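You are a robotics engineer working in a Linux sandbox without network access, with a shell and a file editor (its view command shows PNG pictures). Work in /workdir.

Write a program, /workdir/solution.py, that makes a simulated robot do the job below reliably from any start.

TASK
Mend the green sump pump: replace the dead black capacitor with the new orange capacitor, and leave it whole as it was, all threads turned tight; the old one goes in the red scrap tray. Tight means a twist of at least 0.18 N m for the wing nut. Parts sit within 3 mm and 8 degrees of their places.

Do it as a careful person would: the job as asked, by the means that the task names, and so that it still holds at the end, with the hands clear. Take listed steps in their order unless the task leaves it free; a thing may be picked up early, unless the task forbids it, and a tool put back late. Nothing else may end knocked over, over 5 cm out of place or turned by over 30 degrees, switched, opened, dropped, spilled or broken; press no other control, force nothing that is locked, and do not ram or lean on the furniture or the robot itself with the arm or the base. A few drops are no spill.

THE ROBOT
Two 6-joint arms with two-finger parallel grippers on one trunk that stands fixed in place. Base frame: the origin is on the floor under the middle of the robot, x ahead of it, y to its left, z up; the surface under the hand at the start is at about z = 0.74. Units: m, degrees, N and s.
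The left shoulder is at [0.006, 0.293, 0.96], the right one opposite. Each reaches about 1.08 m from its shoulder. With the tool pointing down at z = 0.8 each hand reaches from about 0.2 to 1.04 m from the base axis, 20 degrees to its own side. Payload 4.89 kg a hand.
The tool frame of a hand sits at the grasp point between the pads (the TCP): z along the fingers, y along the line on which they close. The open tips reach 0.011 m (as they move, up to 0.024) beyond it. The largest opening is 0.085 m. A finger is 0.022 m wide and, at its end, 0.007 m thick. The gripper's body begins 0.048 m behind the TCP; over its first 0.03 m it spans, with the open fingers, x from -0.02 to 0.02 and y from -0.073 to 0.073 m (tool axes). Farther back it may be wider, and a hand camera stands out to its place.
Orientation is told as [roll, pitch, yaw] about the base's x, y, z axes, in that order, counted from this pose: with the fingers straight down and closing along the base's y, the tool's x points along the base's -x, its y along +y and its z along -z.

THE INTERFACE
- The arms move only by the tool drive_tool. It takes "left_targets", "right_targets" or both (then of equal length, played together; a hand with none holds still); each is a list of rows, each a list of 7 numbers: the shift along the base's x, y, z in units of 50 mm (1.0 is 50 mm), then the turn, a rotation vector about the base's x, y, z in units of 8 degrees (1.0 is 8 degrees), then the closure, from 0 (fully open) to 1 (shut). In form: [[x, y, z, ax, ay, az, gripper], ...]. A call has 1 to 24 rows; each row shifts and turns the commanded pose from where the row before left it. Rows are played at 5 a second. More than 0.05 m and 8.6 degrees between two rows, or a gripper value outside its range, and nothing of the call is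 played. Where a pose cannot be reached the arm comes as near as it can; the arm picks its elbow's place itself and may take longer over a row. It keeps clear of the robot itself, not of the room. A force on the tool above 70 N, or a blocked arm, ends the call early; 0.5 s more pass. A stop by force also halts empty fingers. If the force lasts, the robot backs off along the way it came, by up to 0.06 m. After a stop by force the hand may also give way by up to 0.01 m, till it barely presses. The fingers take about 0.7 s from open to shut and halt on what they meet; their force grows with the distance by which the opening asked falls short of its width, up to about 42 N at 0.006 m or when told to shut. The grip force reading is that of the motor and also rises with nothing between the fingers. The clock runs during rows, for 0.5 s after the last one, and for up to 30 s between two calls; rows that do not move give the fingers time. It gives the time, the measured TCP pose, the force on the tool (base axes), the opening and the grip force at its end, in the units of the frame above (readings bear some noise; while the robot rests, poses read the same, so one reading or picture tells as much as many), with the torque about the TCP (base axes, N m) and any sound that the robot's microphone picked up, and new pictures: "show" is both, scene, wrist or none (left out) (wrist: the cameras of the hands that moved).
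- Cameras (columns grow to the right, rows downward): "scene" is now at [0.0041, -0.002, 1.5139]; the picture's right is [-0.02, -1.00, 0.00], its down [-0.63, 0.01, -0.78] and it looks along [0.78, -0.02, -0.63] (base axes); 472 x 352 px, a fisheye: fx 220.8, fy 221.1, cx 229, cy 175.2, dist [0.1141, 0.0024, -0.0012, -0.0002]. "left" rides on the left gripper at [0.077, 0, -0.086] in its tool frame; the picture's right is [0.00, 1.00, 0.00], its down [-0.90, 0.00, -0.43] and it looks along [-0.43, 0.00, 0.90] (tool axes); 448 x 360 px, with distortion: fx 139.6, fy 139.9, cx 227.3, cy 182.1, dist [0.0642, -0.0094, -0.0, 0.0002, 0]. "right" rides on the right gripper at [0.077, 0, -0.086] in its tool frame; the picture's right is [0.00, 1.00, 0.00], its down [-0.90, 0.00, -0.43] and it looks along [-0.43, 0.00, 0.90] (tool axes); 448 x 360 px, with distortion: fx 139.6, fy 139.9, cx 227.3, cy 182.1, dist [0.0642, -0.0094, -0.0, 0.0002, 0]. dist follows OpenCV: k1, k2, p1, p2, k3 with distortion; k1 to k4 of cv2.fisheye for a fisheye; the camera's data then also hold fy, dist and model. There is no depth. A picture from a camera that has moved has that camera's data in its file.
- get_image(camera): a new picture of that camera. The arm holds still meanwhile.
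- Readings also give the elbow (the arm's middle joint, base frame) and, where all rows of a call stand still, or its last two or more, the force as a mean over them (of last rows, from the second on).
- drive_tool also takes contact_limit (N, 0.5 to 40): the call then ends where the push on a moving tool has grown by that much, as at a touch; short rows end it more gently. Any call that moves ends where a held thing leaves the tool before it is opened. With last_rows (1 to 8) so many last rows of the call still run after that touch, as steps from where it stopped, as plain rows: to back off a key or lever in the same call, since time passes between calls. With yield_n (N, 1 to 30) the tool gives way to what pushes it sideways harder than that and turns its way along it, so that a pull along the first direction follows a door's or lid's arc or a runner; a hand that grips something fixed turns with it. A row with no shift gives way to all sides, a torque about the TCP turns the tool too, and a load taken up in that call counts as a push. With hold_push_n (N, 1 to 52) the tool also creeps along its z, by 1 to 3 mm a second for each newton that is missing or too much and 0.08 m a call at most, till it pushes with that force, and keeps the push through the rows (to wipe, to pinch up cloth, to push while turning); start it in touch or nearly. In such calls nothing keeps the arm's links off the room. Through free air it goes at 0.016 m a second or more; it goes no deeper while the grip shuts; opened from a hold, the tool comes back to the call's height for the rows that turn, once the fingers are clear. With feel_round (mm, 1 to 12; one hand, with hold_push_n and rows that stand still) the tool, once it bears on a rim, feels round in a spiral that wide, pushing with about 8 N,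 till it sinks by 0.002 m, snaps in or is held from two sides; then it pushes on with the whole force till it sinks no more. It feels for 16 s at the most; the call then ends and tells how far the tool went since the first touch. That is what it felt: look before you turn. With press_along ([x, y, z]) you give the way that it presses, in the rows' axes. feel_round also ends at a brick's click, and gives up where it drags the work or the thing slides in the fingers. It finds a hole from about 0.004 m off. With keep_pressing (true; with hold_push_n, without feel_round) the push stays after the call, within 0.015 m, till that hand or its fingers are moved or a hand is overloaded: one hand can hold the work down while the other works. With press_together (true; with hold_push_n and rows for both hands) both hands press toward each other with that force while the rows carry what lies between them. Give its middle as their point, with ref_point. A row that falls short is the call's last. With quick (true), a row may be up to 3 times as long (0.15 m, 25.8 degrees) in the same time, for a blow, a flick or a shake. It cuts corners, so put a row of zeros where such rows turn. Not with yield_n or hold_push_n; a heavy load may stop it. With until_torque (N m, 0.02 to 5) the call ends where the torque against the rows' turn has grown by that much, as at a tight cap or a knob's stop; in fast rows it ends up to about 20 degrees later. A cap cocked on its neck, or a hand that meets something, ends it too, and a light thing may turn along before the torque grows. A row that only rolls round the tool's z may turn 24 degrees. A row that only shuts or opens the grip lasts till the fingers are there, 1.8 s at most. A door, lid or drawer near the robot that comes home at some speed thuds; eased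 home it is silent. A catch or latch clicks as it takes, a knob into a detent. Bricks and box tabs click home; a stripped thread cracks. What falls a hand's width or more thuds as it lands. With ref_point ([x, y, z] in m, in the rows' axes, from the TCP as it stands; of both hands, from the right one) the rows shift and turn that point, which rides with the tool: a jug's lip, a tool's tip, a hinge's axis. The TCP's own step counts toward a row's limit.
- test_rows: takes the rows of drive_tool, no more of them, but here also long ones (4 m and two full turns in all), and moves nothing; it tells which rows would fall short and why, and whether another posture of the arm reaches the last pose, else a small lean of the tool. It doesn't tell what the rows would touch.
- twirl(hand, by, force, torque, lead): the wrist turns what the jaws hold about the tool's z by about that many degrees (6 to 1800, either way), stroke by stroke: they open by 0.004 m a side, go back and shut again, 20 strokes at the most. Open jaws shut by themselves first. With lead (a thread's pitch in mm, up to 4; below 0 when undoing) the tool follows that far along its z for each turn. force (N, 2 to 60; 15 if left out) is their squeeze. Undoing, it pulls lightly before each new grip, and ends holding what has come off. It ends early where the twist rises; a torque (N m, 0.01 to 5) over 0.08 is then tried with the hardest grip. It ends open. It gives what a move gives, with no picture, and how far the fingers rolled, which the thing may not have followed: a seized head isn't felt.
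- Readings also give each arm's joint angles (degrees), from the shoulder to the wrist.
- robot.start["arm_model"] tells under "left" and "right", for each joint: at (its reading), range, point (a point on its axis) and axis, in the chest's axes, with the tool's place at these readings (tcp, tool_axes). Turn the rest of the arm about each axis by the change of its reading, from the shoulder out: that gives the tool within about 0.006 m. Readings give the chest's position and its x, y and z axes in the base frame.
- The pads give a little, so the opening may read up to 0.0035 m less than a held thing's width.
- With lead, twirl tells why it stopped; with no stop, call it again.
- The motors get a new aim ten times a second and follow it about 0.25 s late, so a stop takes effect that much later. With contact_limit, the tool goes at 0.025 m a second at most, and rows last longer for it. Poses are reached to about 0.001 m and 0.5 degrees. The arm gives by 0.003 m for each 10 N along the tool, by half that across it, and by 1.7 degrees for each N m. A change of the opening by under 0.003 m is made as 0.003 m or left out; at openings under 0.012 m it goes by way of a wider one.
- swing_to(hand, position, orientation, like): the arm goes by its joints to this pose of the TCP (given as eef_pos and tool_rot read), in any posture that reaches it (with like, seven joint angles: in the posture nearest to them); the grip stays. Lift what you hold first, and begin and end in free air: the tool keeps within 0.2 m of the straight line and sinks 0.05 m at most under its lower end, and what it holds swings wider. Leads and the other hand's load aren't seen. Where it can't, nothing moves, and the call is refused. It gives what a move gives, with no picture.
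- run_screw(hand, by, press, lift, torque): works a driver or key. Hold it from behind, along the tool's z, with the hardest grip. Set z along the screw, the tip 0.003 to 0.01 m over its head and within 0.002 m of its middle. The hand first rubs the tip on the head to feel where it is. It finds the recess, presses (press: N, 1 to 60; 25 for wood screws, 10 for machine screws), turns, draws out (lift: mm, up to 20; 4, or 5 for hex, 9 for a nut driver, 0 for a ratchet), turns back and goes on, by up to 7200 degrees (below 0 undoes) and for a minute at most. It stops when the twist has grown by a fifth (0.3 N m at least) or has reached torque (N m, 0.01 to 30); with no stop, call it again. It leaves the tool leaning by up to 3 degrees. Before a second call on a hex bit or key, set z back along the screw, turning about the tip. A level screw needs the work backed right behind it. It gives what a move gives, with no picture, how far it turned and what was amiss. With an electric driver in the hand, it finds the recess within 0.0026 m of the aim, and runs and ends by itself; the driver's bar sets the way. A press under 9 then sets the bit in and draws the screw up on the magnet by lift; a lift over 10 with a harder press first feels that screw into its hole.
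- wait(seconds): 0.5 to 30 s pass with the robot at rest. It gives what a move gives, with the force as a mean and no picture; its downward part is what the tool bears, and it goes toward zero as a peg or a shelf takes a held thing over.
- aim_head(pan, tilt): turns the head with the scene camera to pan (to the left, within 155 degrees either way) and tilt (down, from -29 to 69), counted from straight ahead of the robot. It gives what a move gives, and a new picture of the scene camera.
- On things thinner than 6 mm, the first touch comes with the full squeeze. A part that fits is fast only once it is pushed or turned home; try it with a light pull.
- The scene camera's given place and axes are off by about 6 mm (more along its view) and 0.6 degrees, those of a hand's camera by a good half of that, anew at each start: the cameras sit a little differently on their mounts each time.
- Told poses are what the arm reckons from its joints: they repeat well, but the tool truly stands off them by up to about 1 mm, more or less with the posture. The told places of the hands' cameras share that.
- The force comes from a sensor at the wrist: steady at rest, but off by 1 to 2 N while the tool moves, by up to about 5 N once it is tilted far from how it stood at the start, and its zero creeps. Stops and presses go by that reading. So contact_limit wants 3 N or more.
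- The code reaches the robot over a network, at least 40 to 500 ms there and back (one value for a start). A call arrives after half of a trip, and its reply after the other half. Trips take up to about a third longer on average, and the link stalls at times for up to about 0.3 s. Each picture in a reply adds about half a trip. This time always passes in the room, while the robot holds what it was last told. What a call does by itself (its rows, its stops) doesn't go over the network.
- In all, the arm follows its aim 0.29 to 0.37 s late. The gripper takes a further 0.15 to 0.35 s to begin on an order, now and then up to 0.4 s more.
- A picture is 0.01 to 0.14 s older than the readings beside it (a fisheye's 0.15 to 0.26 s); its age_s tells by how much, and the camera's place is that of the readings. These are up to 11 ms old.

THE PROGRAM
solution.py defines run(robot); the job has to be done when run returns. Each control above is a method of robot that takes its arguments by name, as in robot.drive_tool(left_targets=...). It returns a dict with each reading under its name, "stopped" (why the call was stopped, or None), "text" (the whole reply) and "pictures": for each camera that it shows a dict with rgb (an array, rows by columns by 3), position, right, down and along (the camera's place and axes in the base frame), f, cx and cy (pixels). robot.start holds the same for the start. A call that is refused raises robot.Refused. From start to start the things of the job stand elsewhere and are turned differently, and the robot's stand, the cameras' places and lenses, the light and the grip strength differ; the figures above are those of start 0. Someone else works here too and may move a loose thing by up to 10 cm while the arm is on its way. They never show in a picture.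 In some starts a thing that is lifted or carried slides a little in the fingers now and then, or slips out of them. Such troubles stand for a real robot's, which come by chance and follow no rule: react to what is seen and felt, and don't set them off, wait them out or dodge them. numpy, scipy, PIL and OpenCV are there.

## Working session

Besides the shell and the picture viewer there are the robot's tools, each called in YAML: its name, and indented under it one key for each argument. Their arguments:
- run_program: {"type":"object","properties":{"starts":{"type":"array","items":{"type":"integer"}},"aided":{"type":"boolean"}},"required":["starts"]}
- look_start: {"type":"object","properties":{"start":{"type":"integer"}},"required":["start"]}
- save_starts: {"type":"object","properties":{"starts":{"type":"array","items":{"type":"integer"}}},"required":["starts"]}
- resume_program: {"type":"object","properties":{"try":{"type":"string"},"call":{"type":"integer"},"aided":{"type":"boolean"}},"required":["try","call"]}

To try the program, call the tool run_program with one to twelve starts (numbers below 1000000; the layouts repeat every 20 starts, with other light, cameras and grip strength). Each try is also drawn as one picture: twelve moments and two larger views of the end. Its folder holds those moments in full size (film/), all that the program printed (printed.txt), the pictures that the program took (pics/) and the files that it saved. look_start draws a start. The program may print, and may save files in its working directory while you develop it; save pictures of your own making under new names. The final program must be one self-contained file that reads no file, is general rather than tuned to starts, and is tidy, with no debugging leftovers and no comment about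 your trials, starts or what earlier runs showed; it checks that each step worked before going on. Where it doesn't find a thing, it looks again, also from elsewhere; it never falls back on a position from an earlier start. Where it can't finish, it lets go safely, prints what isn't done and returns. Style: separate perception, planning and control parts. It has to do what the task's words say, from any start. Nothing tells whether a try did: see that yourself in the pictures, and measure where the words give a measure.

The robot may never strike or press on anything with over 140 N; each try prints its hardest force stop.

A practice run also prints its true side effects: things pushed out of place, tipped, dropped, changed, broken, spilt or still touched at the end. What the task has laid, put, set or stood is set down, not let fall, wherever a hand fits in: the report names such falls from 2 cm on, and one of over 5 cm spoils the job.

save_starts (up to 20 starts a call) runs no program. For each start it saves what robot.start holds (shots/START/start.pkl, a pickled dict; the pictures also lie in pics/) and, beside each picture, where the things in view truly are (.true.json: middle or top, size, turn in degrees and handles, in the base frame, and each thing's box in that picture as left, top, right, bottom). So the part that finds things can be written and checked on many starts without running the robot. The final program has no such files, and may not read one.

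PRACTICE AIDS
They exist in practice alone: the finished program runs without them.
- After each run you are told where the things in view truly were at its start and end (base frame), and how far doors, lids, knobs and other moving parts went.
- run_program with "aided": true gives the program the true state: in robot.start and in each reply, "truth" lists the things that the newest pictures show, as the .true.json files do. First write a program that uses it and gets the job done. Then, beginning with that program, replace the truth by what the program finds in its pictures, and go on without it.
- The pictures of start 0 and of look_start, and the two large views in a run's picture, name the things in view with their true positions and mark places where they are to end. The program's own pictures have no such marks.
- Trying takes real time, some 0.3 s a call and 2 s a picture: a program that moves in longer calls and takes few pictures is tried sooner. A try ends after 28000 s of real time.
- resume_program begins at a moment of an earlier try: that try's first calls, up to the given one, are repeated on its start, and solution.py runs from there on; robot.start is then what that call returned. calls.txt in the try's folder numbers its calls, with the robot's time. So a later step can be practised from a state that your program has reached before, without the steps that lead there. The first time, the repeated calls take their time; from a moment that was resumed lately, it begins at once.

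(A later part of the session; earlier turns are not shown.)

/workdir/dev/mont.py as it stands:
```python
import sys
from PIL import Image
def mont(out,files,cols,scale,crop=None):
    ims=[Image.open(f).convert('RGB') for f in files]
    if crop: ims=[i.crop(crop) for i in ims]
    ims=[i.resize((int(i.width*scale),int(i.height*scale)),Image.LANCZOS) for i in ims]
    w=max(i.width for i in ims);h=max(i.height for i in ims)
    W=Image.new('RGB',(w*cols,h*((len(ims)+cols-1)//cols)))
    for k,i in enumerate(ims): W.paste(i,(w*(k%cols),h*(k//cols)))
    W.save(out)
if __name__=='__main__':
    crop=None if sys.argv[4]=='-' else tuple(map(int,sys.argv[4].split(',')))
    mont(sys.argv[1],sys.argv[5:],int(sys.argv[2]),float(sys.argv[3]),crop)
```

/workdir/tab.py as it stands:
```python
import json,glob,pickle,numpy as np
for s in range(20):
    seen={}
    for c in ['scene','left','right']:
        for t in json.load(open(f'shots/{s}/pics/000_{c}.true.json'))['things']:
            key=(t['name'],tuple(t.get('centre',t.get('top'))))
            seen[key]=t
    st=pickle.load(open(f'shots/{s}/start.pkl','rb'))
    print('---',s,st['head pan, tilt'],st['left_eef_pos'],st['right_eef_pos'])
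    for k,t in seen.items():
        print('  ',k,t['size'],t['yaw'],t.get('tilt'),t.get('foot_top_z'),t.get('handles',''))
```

View /workdir/tmp/a.png

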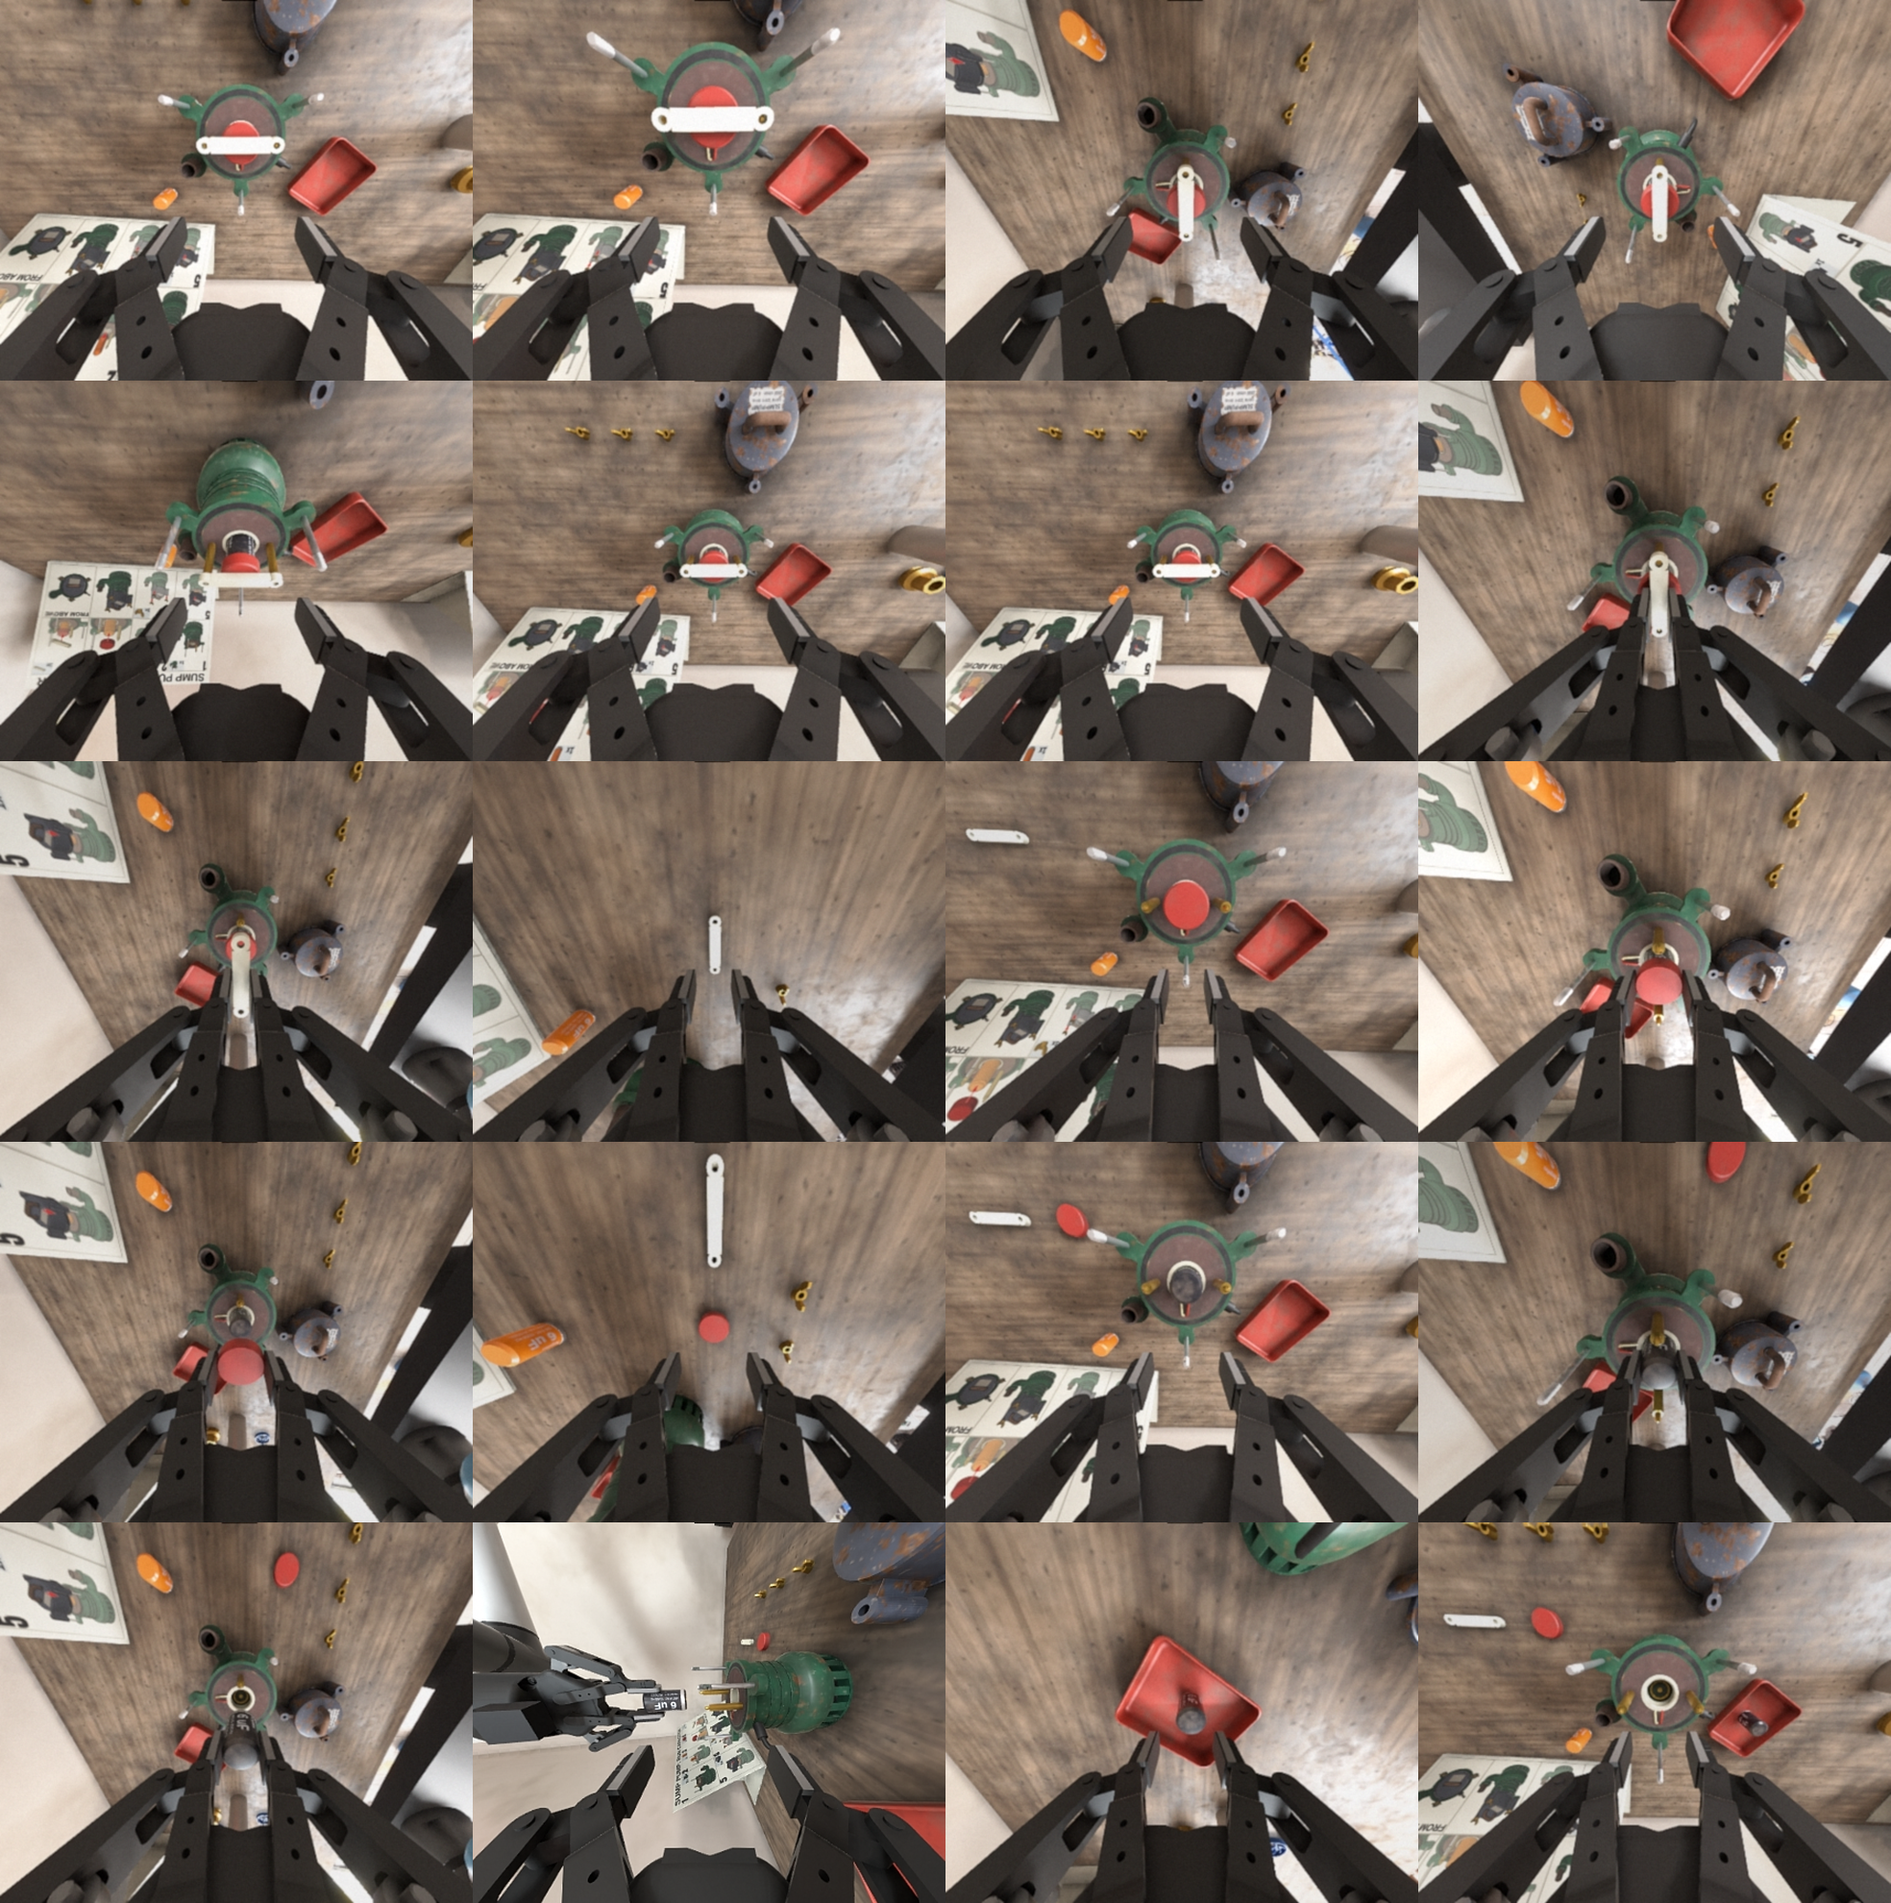

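```bash
cd /workdir; python3 dev/mont.py tmp/a.png 5 1.6 110,90,350,270 $(for i in $(seq 0 19); do echo shots/$i/pics/000_scene.png; done);  python3 dev/mont.py tmp/b.png 5 0.85 - $(for i in $(seq 0 19); do echo shots/$i/pics/000_right.png; done); python3 tab.py | grep -v "wing nut" | cut -c1-150
```

```text
--- 0 [-1.3, 39.1] [0.4636, 0.1009, 1.1801] [0.4432, -0.3441, 1.2417]
   ('new orange capacitor', (0.747, -0.329, 0.767)) [0.03, 0.03, 0.055] -178.0 0 [0.74, 0.795] 
   ('sump pump cover', (0.857, -0.13, 0.918)) [0.137, 0.132, 0.092] -90.0 0 [0.872, 0.964] [[0.845, -0.13, 0.956]]
   ('red scrap tray', (0.743, 0.103, 0.744)) [0.104, 0.134] -55.0 None None 
--- 1 [18.6, 20.2] [0.519, 0.2128, 1.1598] [0.534, -0.1695, 1.163]
   ('new orange capacitor', (0.726, -0.151, 0.767)) [0.03, 0.03, 0.055] 35.0 0 [0.74, 0.795] 
   ('sump pump cover', (0.807, 0.02, 0.918)) [0.137, 0.132, 0.092] -90.0 0 [0.872, 0.964] [[0.795, 0.02, 0.956]]
   ('red scrap tray', (0.795, 0.273, 0.744)) [0.104, 0.134] -68.0 None None 
--- 2 [24.7, 39.7] [0.5759, 0.3321, 1.1548] [0.5465, -0.2439, 1.1759]
   ('new orange capacitor', (0.813, 0.031, 0.767)) [0.03, 0.03, 0.055] 0.0 0 [0.74, 0.795] 
   ('sump pump cover', (0.707, 0.02, 0.918)) [0.137, 0.132, 0.092] -90.0 0 [0.872, 0.964] [[0.695, 0.02, 0.956]]
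   ('red scrap tray', (0.638, 0.235, 0.744)) [0.104, 0.134] -75.0 None None 
   ('casing tube', (0.705, 0.43, 0.809)) [0.06, 0.06, 0.137] -90.0 0 [0.74, 0.877] 
   ('red scrap tray', (0.638, 0.235, 0.755)) [0.11, 0.14, 0.03] -75.0 0 [0.74, 0.77] 
--- 3 [-8.0, 52.0] [0.518, 0.2141, 1.2181] [0.5325, -0.2792, 1.2125]
   ('new orange capacitor', (0.782, 0.01, 0.767)) [0.03, 0.03, 0.055] 137.0 0 [0.74, 0.795] 
   ('sump pump cover', (0.657, -0.08, 0.918)) [0.137, 0.132, 0.092] -90.0 0 [0.872, 0.964] [[0.645, -0.08, 0.956]]
   ('red scrap tray', (0.513, 0.118, 0.744)) [0.104, 0.134] -59.0 None None 
   ('casing tube', (0.655, 0.33, 0.809)) [0.06, 0.06, 0.137] -90.0 0 [0.74, 0.877] 
--- 4 [9.8, 47.7] [0.3731, 0.1053, 1.2471] [0.4838, -0.2835, 1.2276]
   ('new orange capacitor', (0.647, -0.112, 0.767)) [0.03, 0.03, 0.055] -179.0 0 [0.74, 0.795] 
   ('sump pump cover', (0.757, -0.03, 0.918)) [0.137, 0.132, 0.092] -90.0 0 [0.872, 0.964] [[0.745, -0.03, 0.956]]
   ('red scrap tray', (0.664, 0.167, 0.744)) [0.104, 0.134] -106.0 None None 
--- 5 [-1.0, 46.0] [0.437, 0.1844, 1.2253] [0.4543, -0.1371, 1.2029]
   ('new orange capacitor', (0.728, -0.149, 0.767)) [0.03, 0.03, 0.055] 16.0 0 [0.74, 0.795] 
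   ('sump pump cover', (0.607, 0.02, 0.918)) [0.137, 0.132, 0.092] -90.0 0 [0.872, 0.964] [[0.595, 0.02, 0.956]]
   ('red scrap tray', (0.689, 0.204, 0.744)) [0.104, 0.134] -125.0 None None 
--- 6 [16.1, 48.5] [0.5392, 0.2455, 1.1943] [0.5091, -0.2336, 1.1643]
   ('new orange capacitor', (0.809, 0.051, 0.767)) [0.03, 0.03, 0.055] -111.0 0 [0.74, 0.795] 
   ('sump pump cover', (0.657, 0.02, 0.918)) [0.137, 0.132, 0.092] -90.0 0 [0.872, 0.964] [[0.645, 0.02, 0.956]]
   ('red scrap tray', (0.598, 0.235, 0.744)) [0.104, 0.134] -77.0 None None 
   ('casing tube', (0.655, 0.43, 0.809)) [0.06, 0.06, 0.137] -90.0 0 [0.74, 0.877] 
--- 7 [1.2, 41.0] [0.5206, 0.2079, 1.1561] [0.5099, -0.2323, 1.1971]
   ('new orange capacitor', (0.884, -0.227, 0.767)) [0.03, 0.03, 0.055] 110.0 0 [0.74, 0.795] 
   ('sump pump cover', (0.807, -0.08, 0.918)) [0.137, 0.132, 0.092] -90.0 0 [0.872, 0.964] [[0.795, -0.08, 0.956]]
   ('red scrap tray', (0.752, 0.126, 0.744)) [0.104, 0.134] -125.0 None None 
--- 8 [9.0, 43.4] [0.538, 0.1579, 1.1618] [0.5417, -0.2716, 1.1882]
   ('new orange capacitor', (0.618, -0.145, 0.767)) [0.03, 0.03, 0.055] 6.0 0 [0.74, 0.795] 
   ('sump pump cover', (0.757, -0.03, 0.918)) [0.137, 0.132, 0.092] -90.0 0 [0.872, 0.964] [[0.745, -0.03, 0.956]]
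   ('red scrap tray', (0.627, 0.201, 0.744)) [0.104, 0.134] -95.0 None None 
   ('red scrap tray', (0.627, 0.201, 0.755)) [0.11, 0.14, 0.03] -95.0 0 [0.74, 0.77] 
--- 9 [11.3, 49.6] [0.5585, 0.3222, 1.1749] [0.4528, -0.1412, 1.2393]
   ('new orange capacitor', (0.595, -0.087, 0.767)) [0.03, 0.03, 0.055] 150.0 0 [0.74, 0.795] 
   ('sump pump cover', (0.757, 0.02, 0.918)) [0.137, 0.132, 0.092] -90.0 0 [0.872, 0.964] [[0.745, 0.02, 0.956]]
   ('red scrap tray', (0.808, 0.201, 0.744)) [0.104, 0.134] -85.0 None None 
   ('casing tube', (0.755, 0.43, 0.809)) [0.06, 0.06, 0.137] -90.0 0 [0.74, 0.877] 
--- 10 [6.6, 46.2] [0.4474, 0.1575, 1.2014] [0.5092, -0.2344, 1.2014]
   ('new orange capacitor', (0.832, -0.022, 0.767)) [0.03, 0.03, 0.055] 156.0 0 [0.74, 0.795] 
   ('sump pump cover', (0.657, -0.03, 0.918)) [0.137, 0.132, 0.092] -90.0 0 [0.872, 0.964] [[0.645, -0.03, 0.956]]
   ('red scrap tray', (0.686, 0.174, 0.744)) [0.104, 0.134] -66.0 None None 
--- 11 [3.2, 42.9] [0.5062, 0.2398, 1.2258] [0.5387, -0.1551, 1.1714]
   ('new orange capacitor', (0.739, -0.133, 0.767)) [0.03, 0.03, 0.055] -141.0 0 [0.74, 0.795] 
   ('sump pump cover', (0.657, 0.02, 0.918)) [0.137, 0.132, 0.092] -90.0 0 [0.872, 0.964] [[0.645, 0.02, 0.956]]
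   ('red scrap tray', (0.733, 0.256, 0.744)) [0.104, 0.134] -119.0 None None 
   ('green sump pump', (0.654, 0.008, 0.836)) [0.186, 0.141, 0.192] -90.0 0 [0.74, 0.932] 
--- 12 [1.3, 43.8] [0.5169, 0.2179, 1.1846] [0.4989, -0.2558, 1.2334]
   ('new orange capacitor', (0.864, -0.07, 0.767)) [0.03, 0.03, 0.055] 19.0 0 [0.74, 0.795] 
   ('sump pump cover', (0.707, -0.08, 0.918)) [0.137, 0.132, 0.092] -90.0 0 [0.872, 0.964] [[0.695, -0.08, 0.956]]
   ('red scrap tray', (0.61, 0.089, 0.744)) [0.104, 0.134] -89.0 None None 
   ('casing tube', (0.705, 0.33, 0.809)) [0.06, 0.06, 0.137] -90.0 0 [0.74, 0.877] 
--- 13 [7.4, 49.3] [0.5368, 0.1614, 1.1763] [0.4638, -0.3142, 1.2083]
   ('new orange capacitor', (0.828, -0.053, 0.767)) [0.03, 0.03, 0.055] 32.0 0 [0.74, 0.795] 
   ('sump pump cover', (0.707, -0.13, 0.918)) [0.137, 0.132, 0.092] -90.0 0 [0.872, 0.964] [[0.695, -0.13, 0.956]]
   ('red scrap tray', (0.593, 0.101, 0.744)) [0.104, 0.134] -110.0 None None 
   ('casing tube', (0.705, 0.28, 0.809)) [0.06, 0.06, 0.137] -90.0 0 [0.74, 0.877] 
   ('red scrap tray', (0.593, 0.101, 0.755)) [0.11, 0.14, 0.03] -110.0 0 [0.74, 0.77] 
--- 14 [-6.8, 46.9] [0.5119, 0.2288, 1.1794] [0.5036, -0.2476, 1.1503]
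   ('new orange capacitor', (0.651, -0.226, 0.767)) [0.03, 0.03, 0.055] 28.0 0 [0.74, 0.795] 
   ('sump pump cover', (0.757, -0.03, 0.918)) [0.137, 0.132, 0.092] -90.0 0 [0.872, 0.964] [[0.745, -0.03, 0.956]]
   ('red scrap tray', (0.618, 0.179, 0.744)) [0.104, 0.134] -80.0 None None 
   ('red scrap tray', (0.618, 0.179, 0.755)) [0.11, 0.14, 0.03] -80.0 0 [0.74, 0.77] 
--- 15 [6.3, 44.6] [0.4998, 0.2526, 1.2386] [0.4524, -0.1421, 1.2038]
   ('new orange capacitor', (0.594, -0.104, 0.767)) [0.03, 0.03, 0.055] -101.0 0 [0.74, 0.795] 
   ('sump pump cover', (0.707, 0.02, 0.918)) [0.137, 0.132, 0.092] -90.0 0 [0.872, 0.964] [[0.695, 0.02, 0.956]]
   ('red scrap tray', (0.575, 0.202, 0.744)) [0.104, 0.134] -96.0 None None 
--- 16 [11.2, 43.0] [0.5009, 0.2515, 1.2016] [0.5294, -0.1848, 1.193]
   ('new orange capacitor', (0.648, -0.127, 0.767)) [0.03, 0.03, 0.055] 95.0 0 [0.74, 0.795] 
   ('sump pump cover', (0.757, 0.02, 0.918)) [0.137, 0.132, 0.092] -90.0 0 [0.872, 0.964] [[0.745, 0.02, 0.956]]
   ('red scrap tray', (0.652, 0.214, 0.744)) [0.104, 0.134] -83.0 None None 
--- 17 [9.0, 39.6] [0.5645, 0.28, 1.1657] [0.5357, -0.1649, 1.1482]
   ('new orange capacitor', (0.799, 0.149, 0.767)) [0.03, 0.03, 0.055] -161.0 0 [0.74, 0.795] 
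   ('sump pump cover', (0.757, 0.02, 0.918)) [0.137, 0.132, 0.092] -90.0 0 [0.872, 0.964] [[0.745, 0.02, 0.956]]
   ('red scrap tray', (0.747, 0.266, 0.744)) [0.104, 0.134] -120.0 None None 
   ('casing tube', (0.755, 0.43, 0.809)) [0.06, 0.06, 0.137] -90.0 0 [0.74, 0.877] 
   ('green sump pump', (0.753, 0.008, 0.836)) [0.186, 0.141, 0.192] -90.0 0 [0.74, 0.932] 
--- 18 [-22.3, 40.0] [0.5217, 0.2051, 1.2049] [0.4466, -0.159, 1.2466]
   ('new orange capacitor', (0.63, -0.112, 0.767)) [0.03, 0.03, 0.055] 58.0 0 [0.74, 0.795] 
   ('sump pump cover', (0.757, -0.03, 0.918)) [0.137, 0.132, 0.092] -90.0 0 [0.872, 0.964] [[0.745, -0.03, 0.956]]
   ('red scrap tray', (0.8, 0.154, 0.744)) [0.104, 0.134] -66.0 None None 
--- 19 [-27.0, 31.2] [0.4453, 0.162, 1.2101] [0.5186, -0.2129, 1.1445]
   ('new orange capacitor', (0.492, -0.009, 0.767)) [0.03, 0.03, 0.055] 99.0 0 [0.74, 0.795] 
   ('sump pump cover', (0.607, -0.08, 0.918)) [0.137, 0.132, 0.092] -90.0 0 [0.872, 0.964] [[0.595, -0.08, 0.956]]
   ('red scrap tray', (0.517, 0.131, 0.744)) [0.104, 0.134] -87.0 None None 
   ('green sump pump', (0.603, -0.092, 0.836)) [0.186, 0.141, 0.192] -90.0 0 [0.74, 0.932] 
```

View /workdir/tmp/a.png

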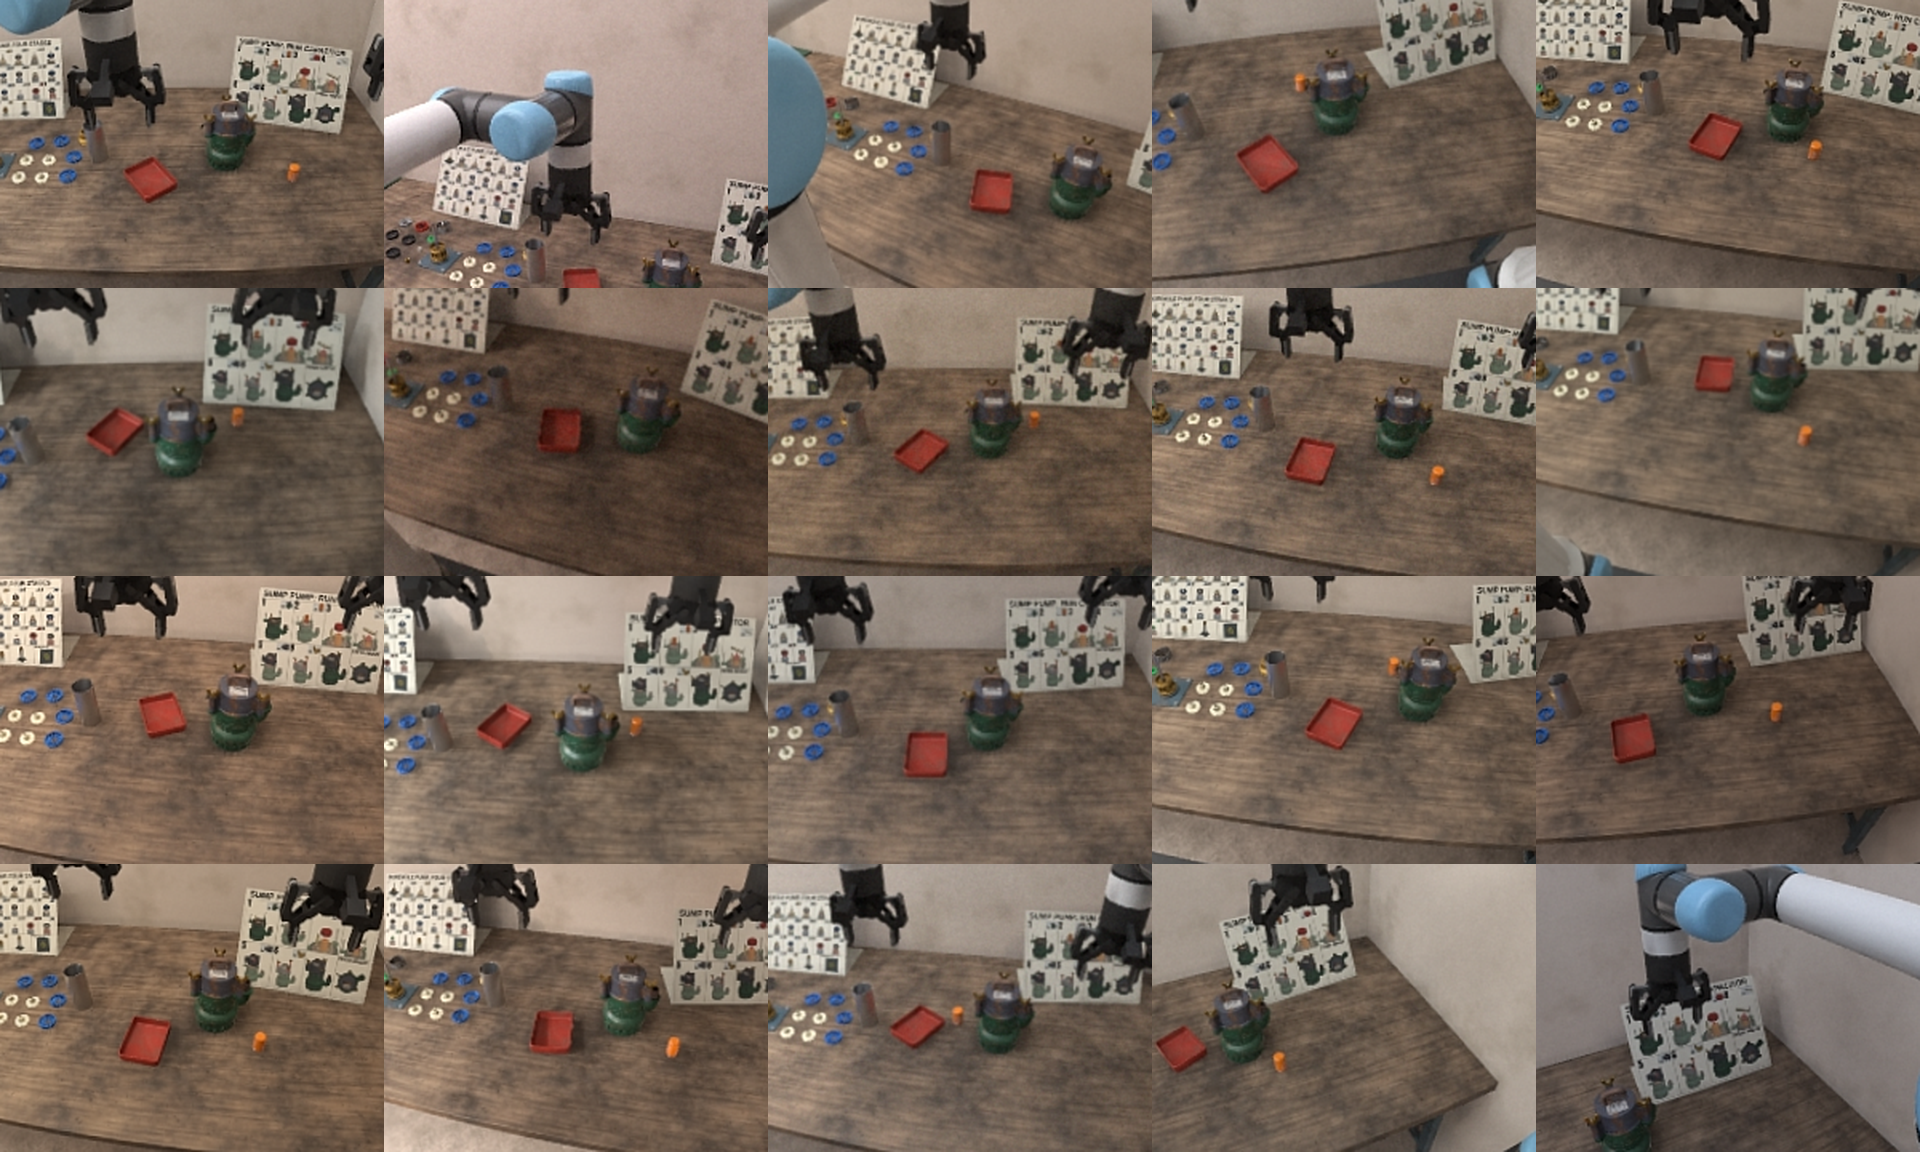

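View /workdir/tmp/b.png

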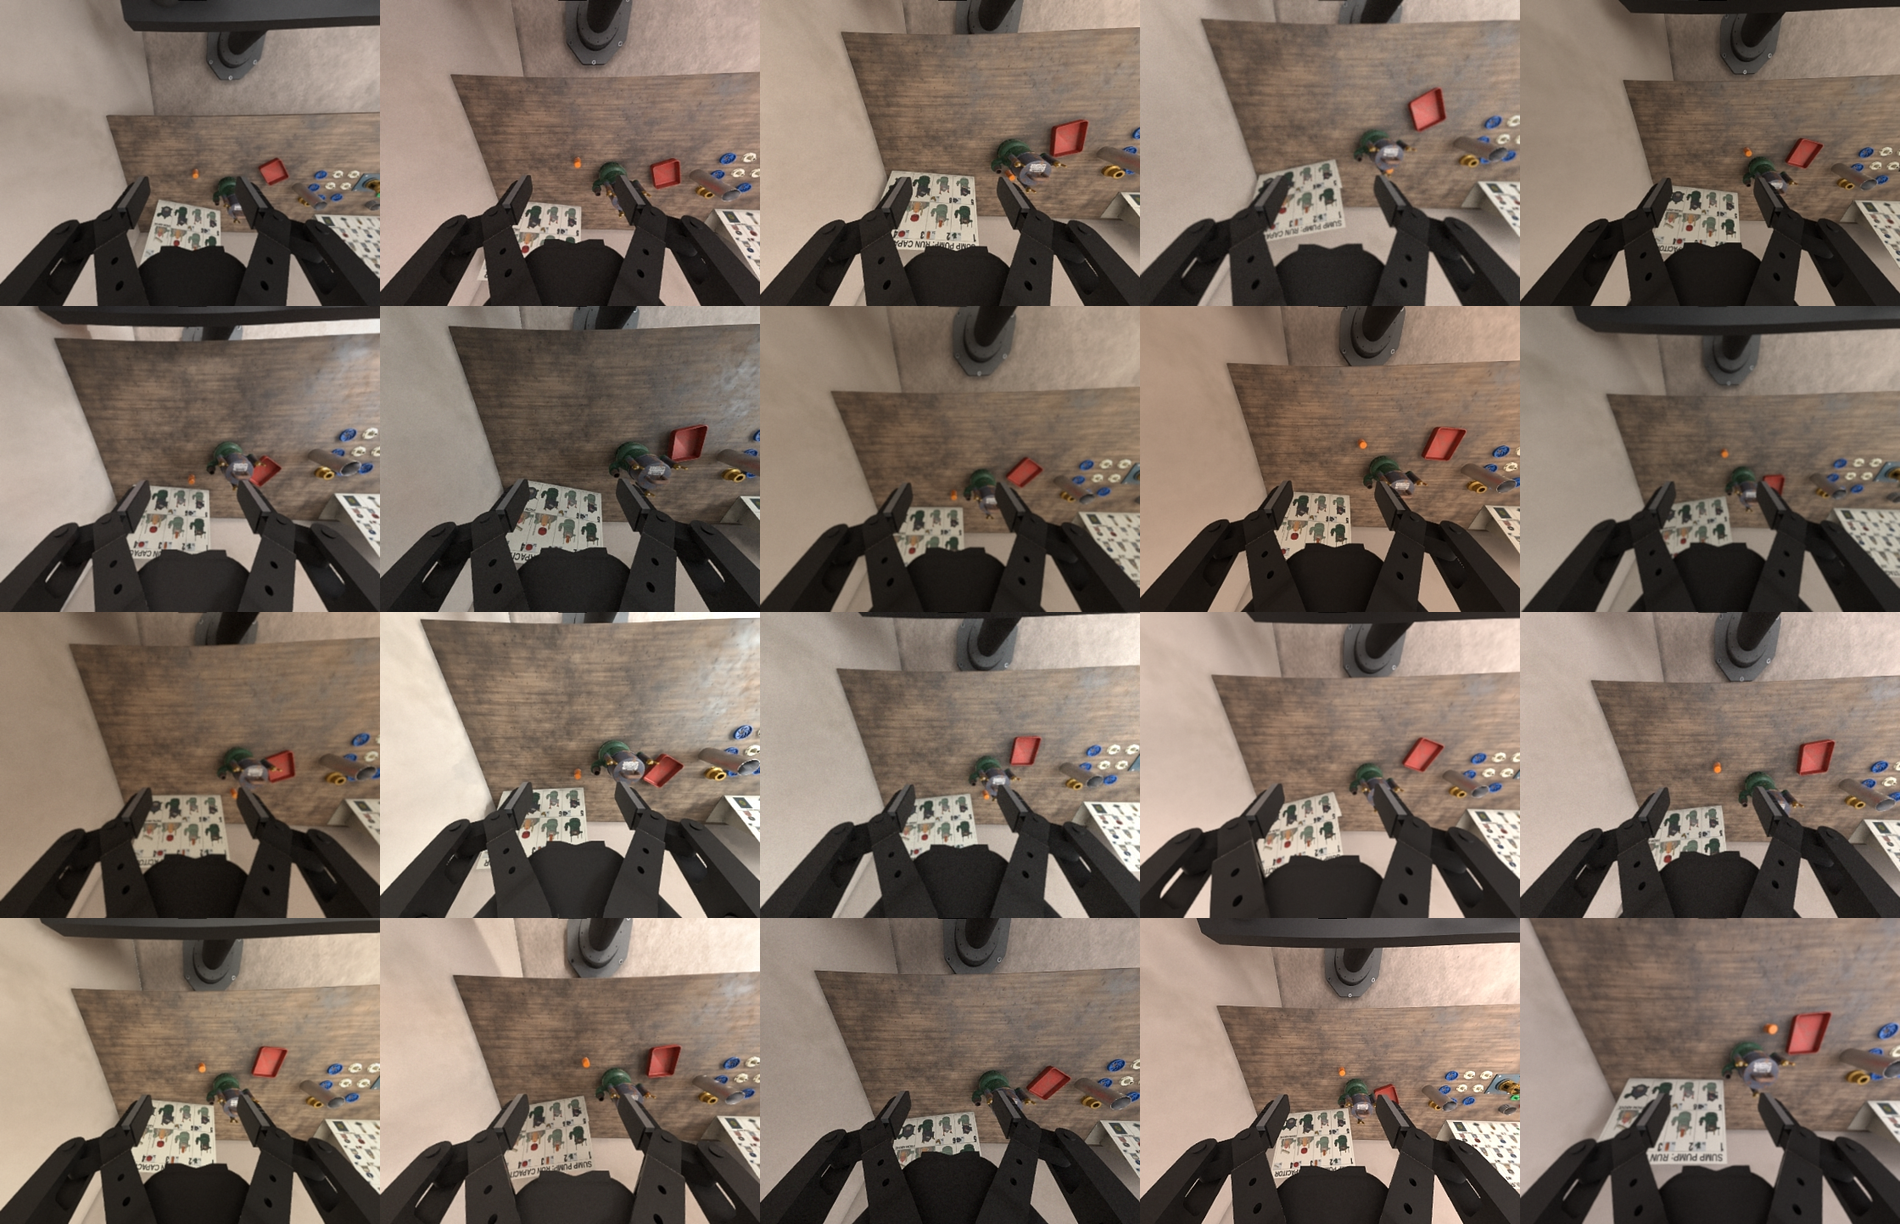

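```bash
cd /workdir; ls runs/005_start5/pics runs/006_start5/pics runs/004_start5/pics runs/007_start5/pics runs/012_start0/pics runs/013_start0/pics| grep -v json | tr '\n' ' '; p=runs/014_start0/pics; python3 dev/mont.py tmp/a.png 5 3.2 168,150,288,270 $(ls $p/*_right.png | tail -20); python3 dev/mont.py tmp/b.png 2 4 130,60,330,220 runs/003_start5/pics/013_right.png runs/007_start5/pics/156_right.png;  python3 dev/mont.py tmp/c.png 2 4 130,130,330,290 runs/003_start5/pics/021_right.png runs/007_start5/pics/163_right.png
```

```text
runs/004_start5/pics: 000_left.png 000_right.png 000_scene.png 023_right.png 025_right.png 026_right.png 030_right.png 033_right.png 036_right.png  runs/005_start5/pics: 037_right.png 040_right.png 043_right.png  runs/006_start5/pics: 044_right.png 054_right.png 097_right.png 138_right.png 144_right.png 146_right.png 146_scene.png  runs/007_start5/pics: 147_right.png 147_scene.png 155_right.png 155_scene.png 156_right.png 157_right.png 158_right.png 159_right.png 161_right.png 163_right.png 164_right.png  runs/012_start0/pics: 000_left.png 000_right.png 000_scene.png 063_right.png  runs/013_start0/pics: 000_left.png 000_right.png 000_scene.png 048_right.png 051_right.png 054_right.png 056_right.png 058_right.png 061_right.png 065_right.png 070_right.png 087_right.png 103_right.png 108_right.png 113_right.png 117_right.png 131_right.png 154_right.png 156_right.png 158_right.png 160_right.png 162_right.png 164_right.png 168_right.png 173_right.png 187_right.png 202_right.png 206_right.png 220_right.png 
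```

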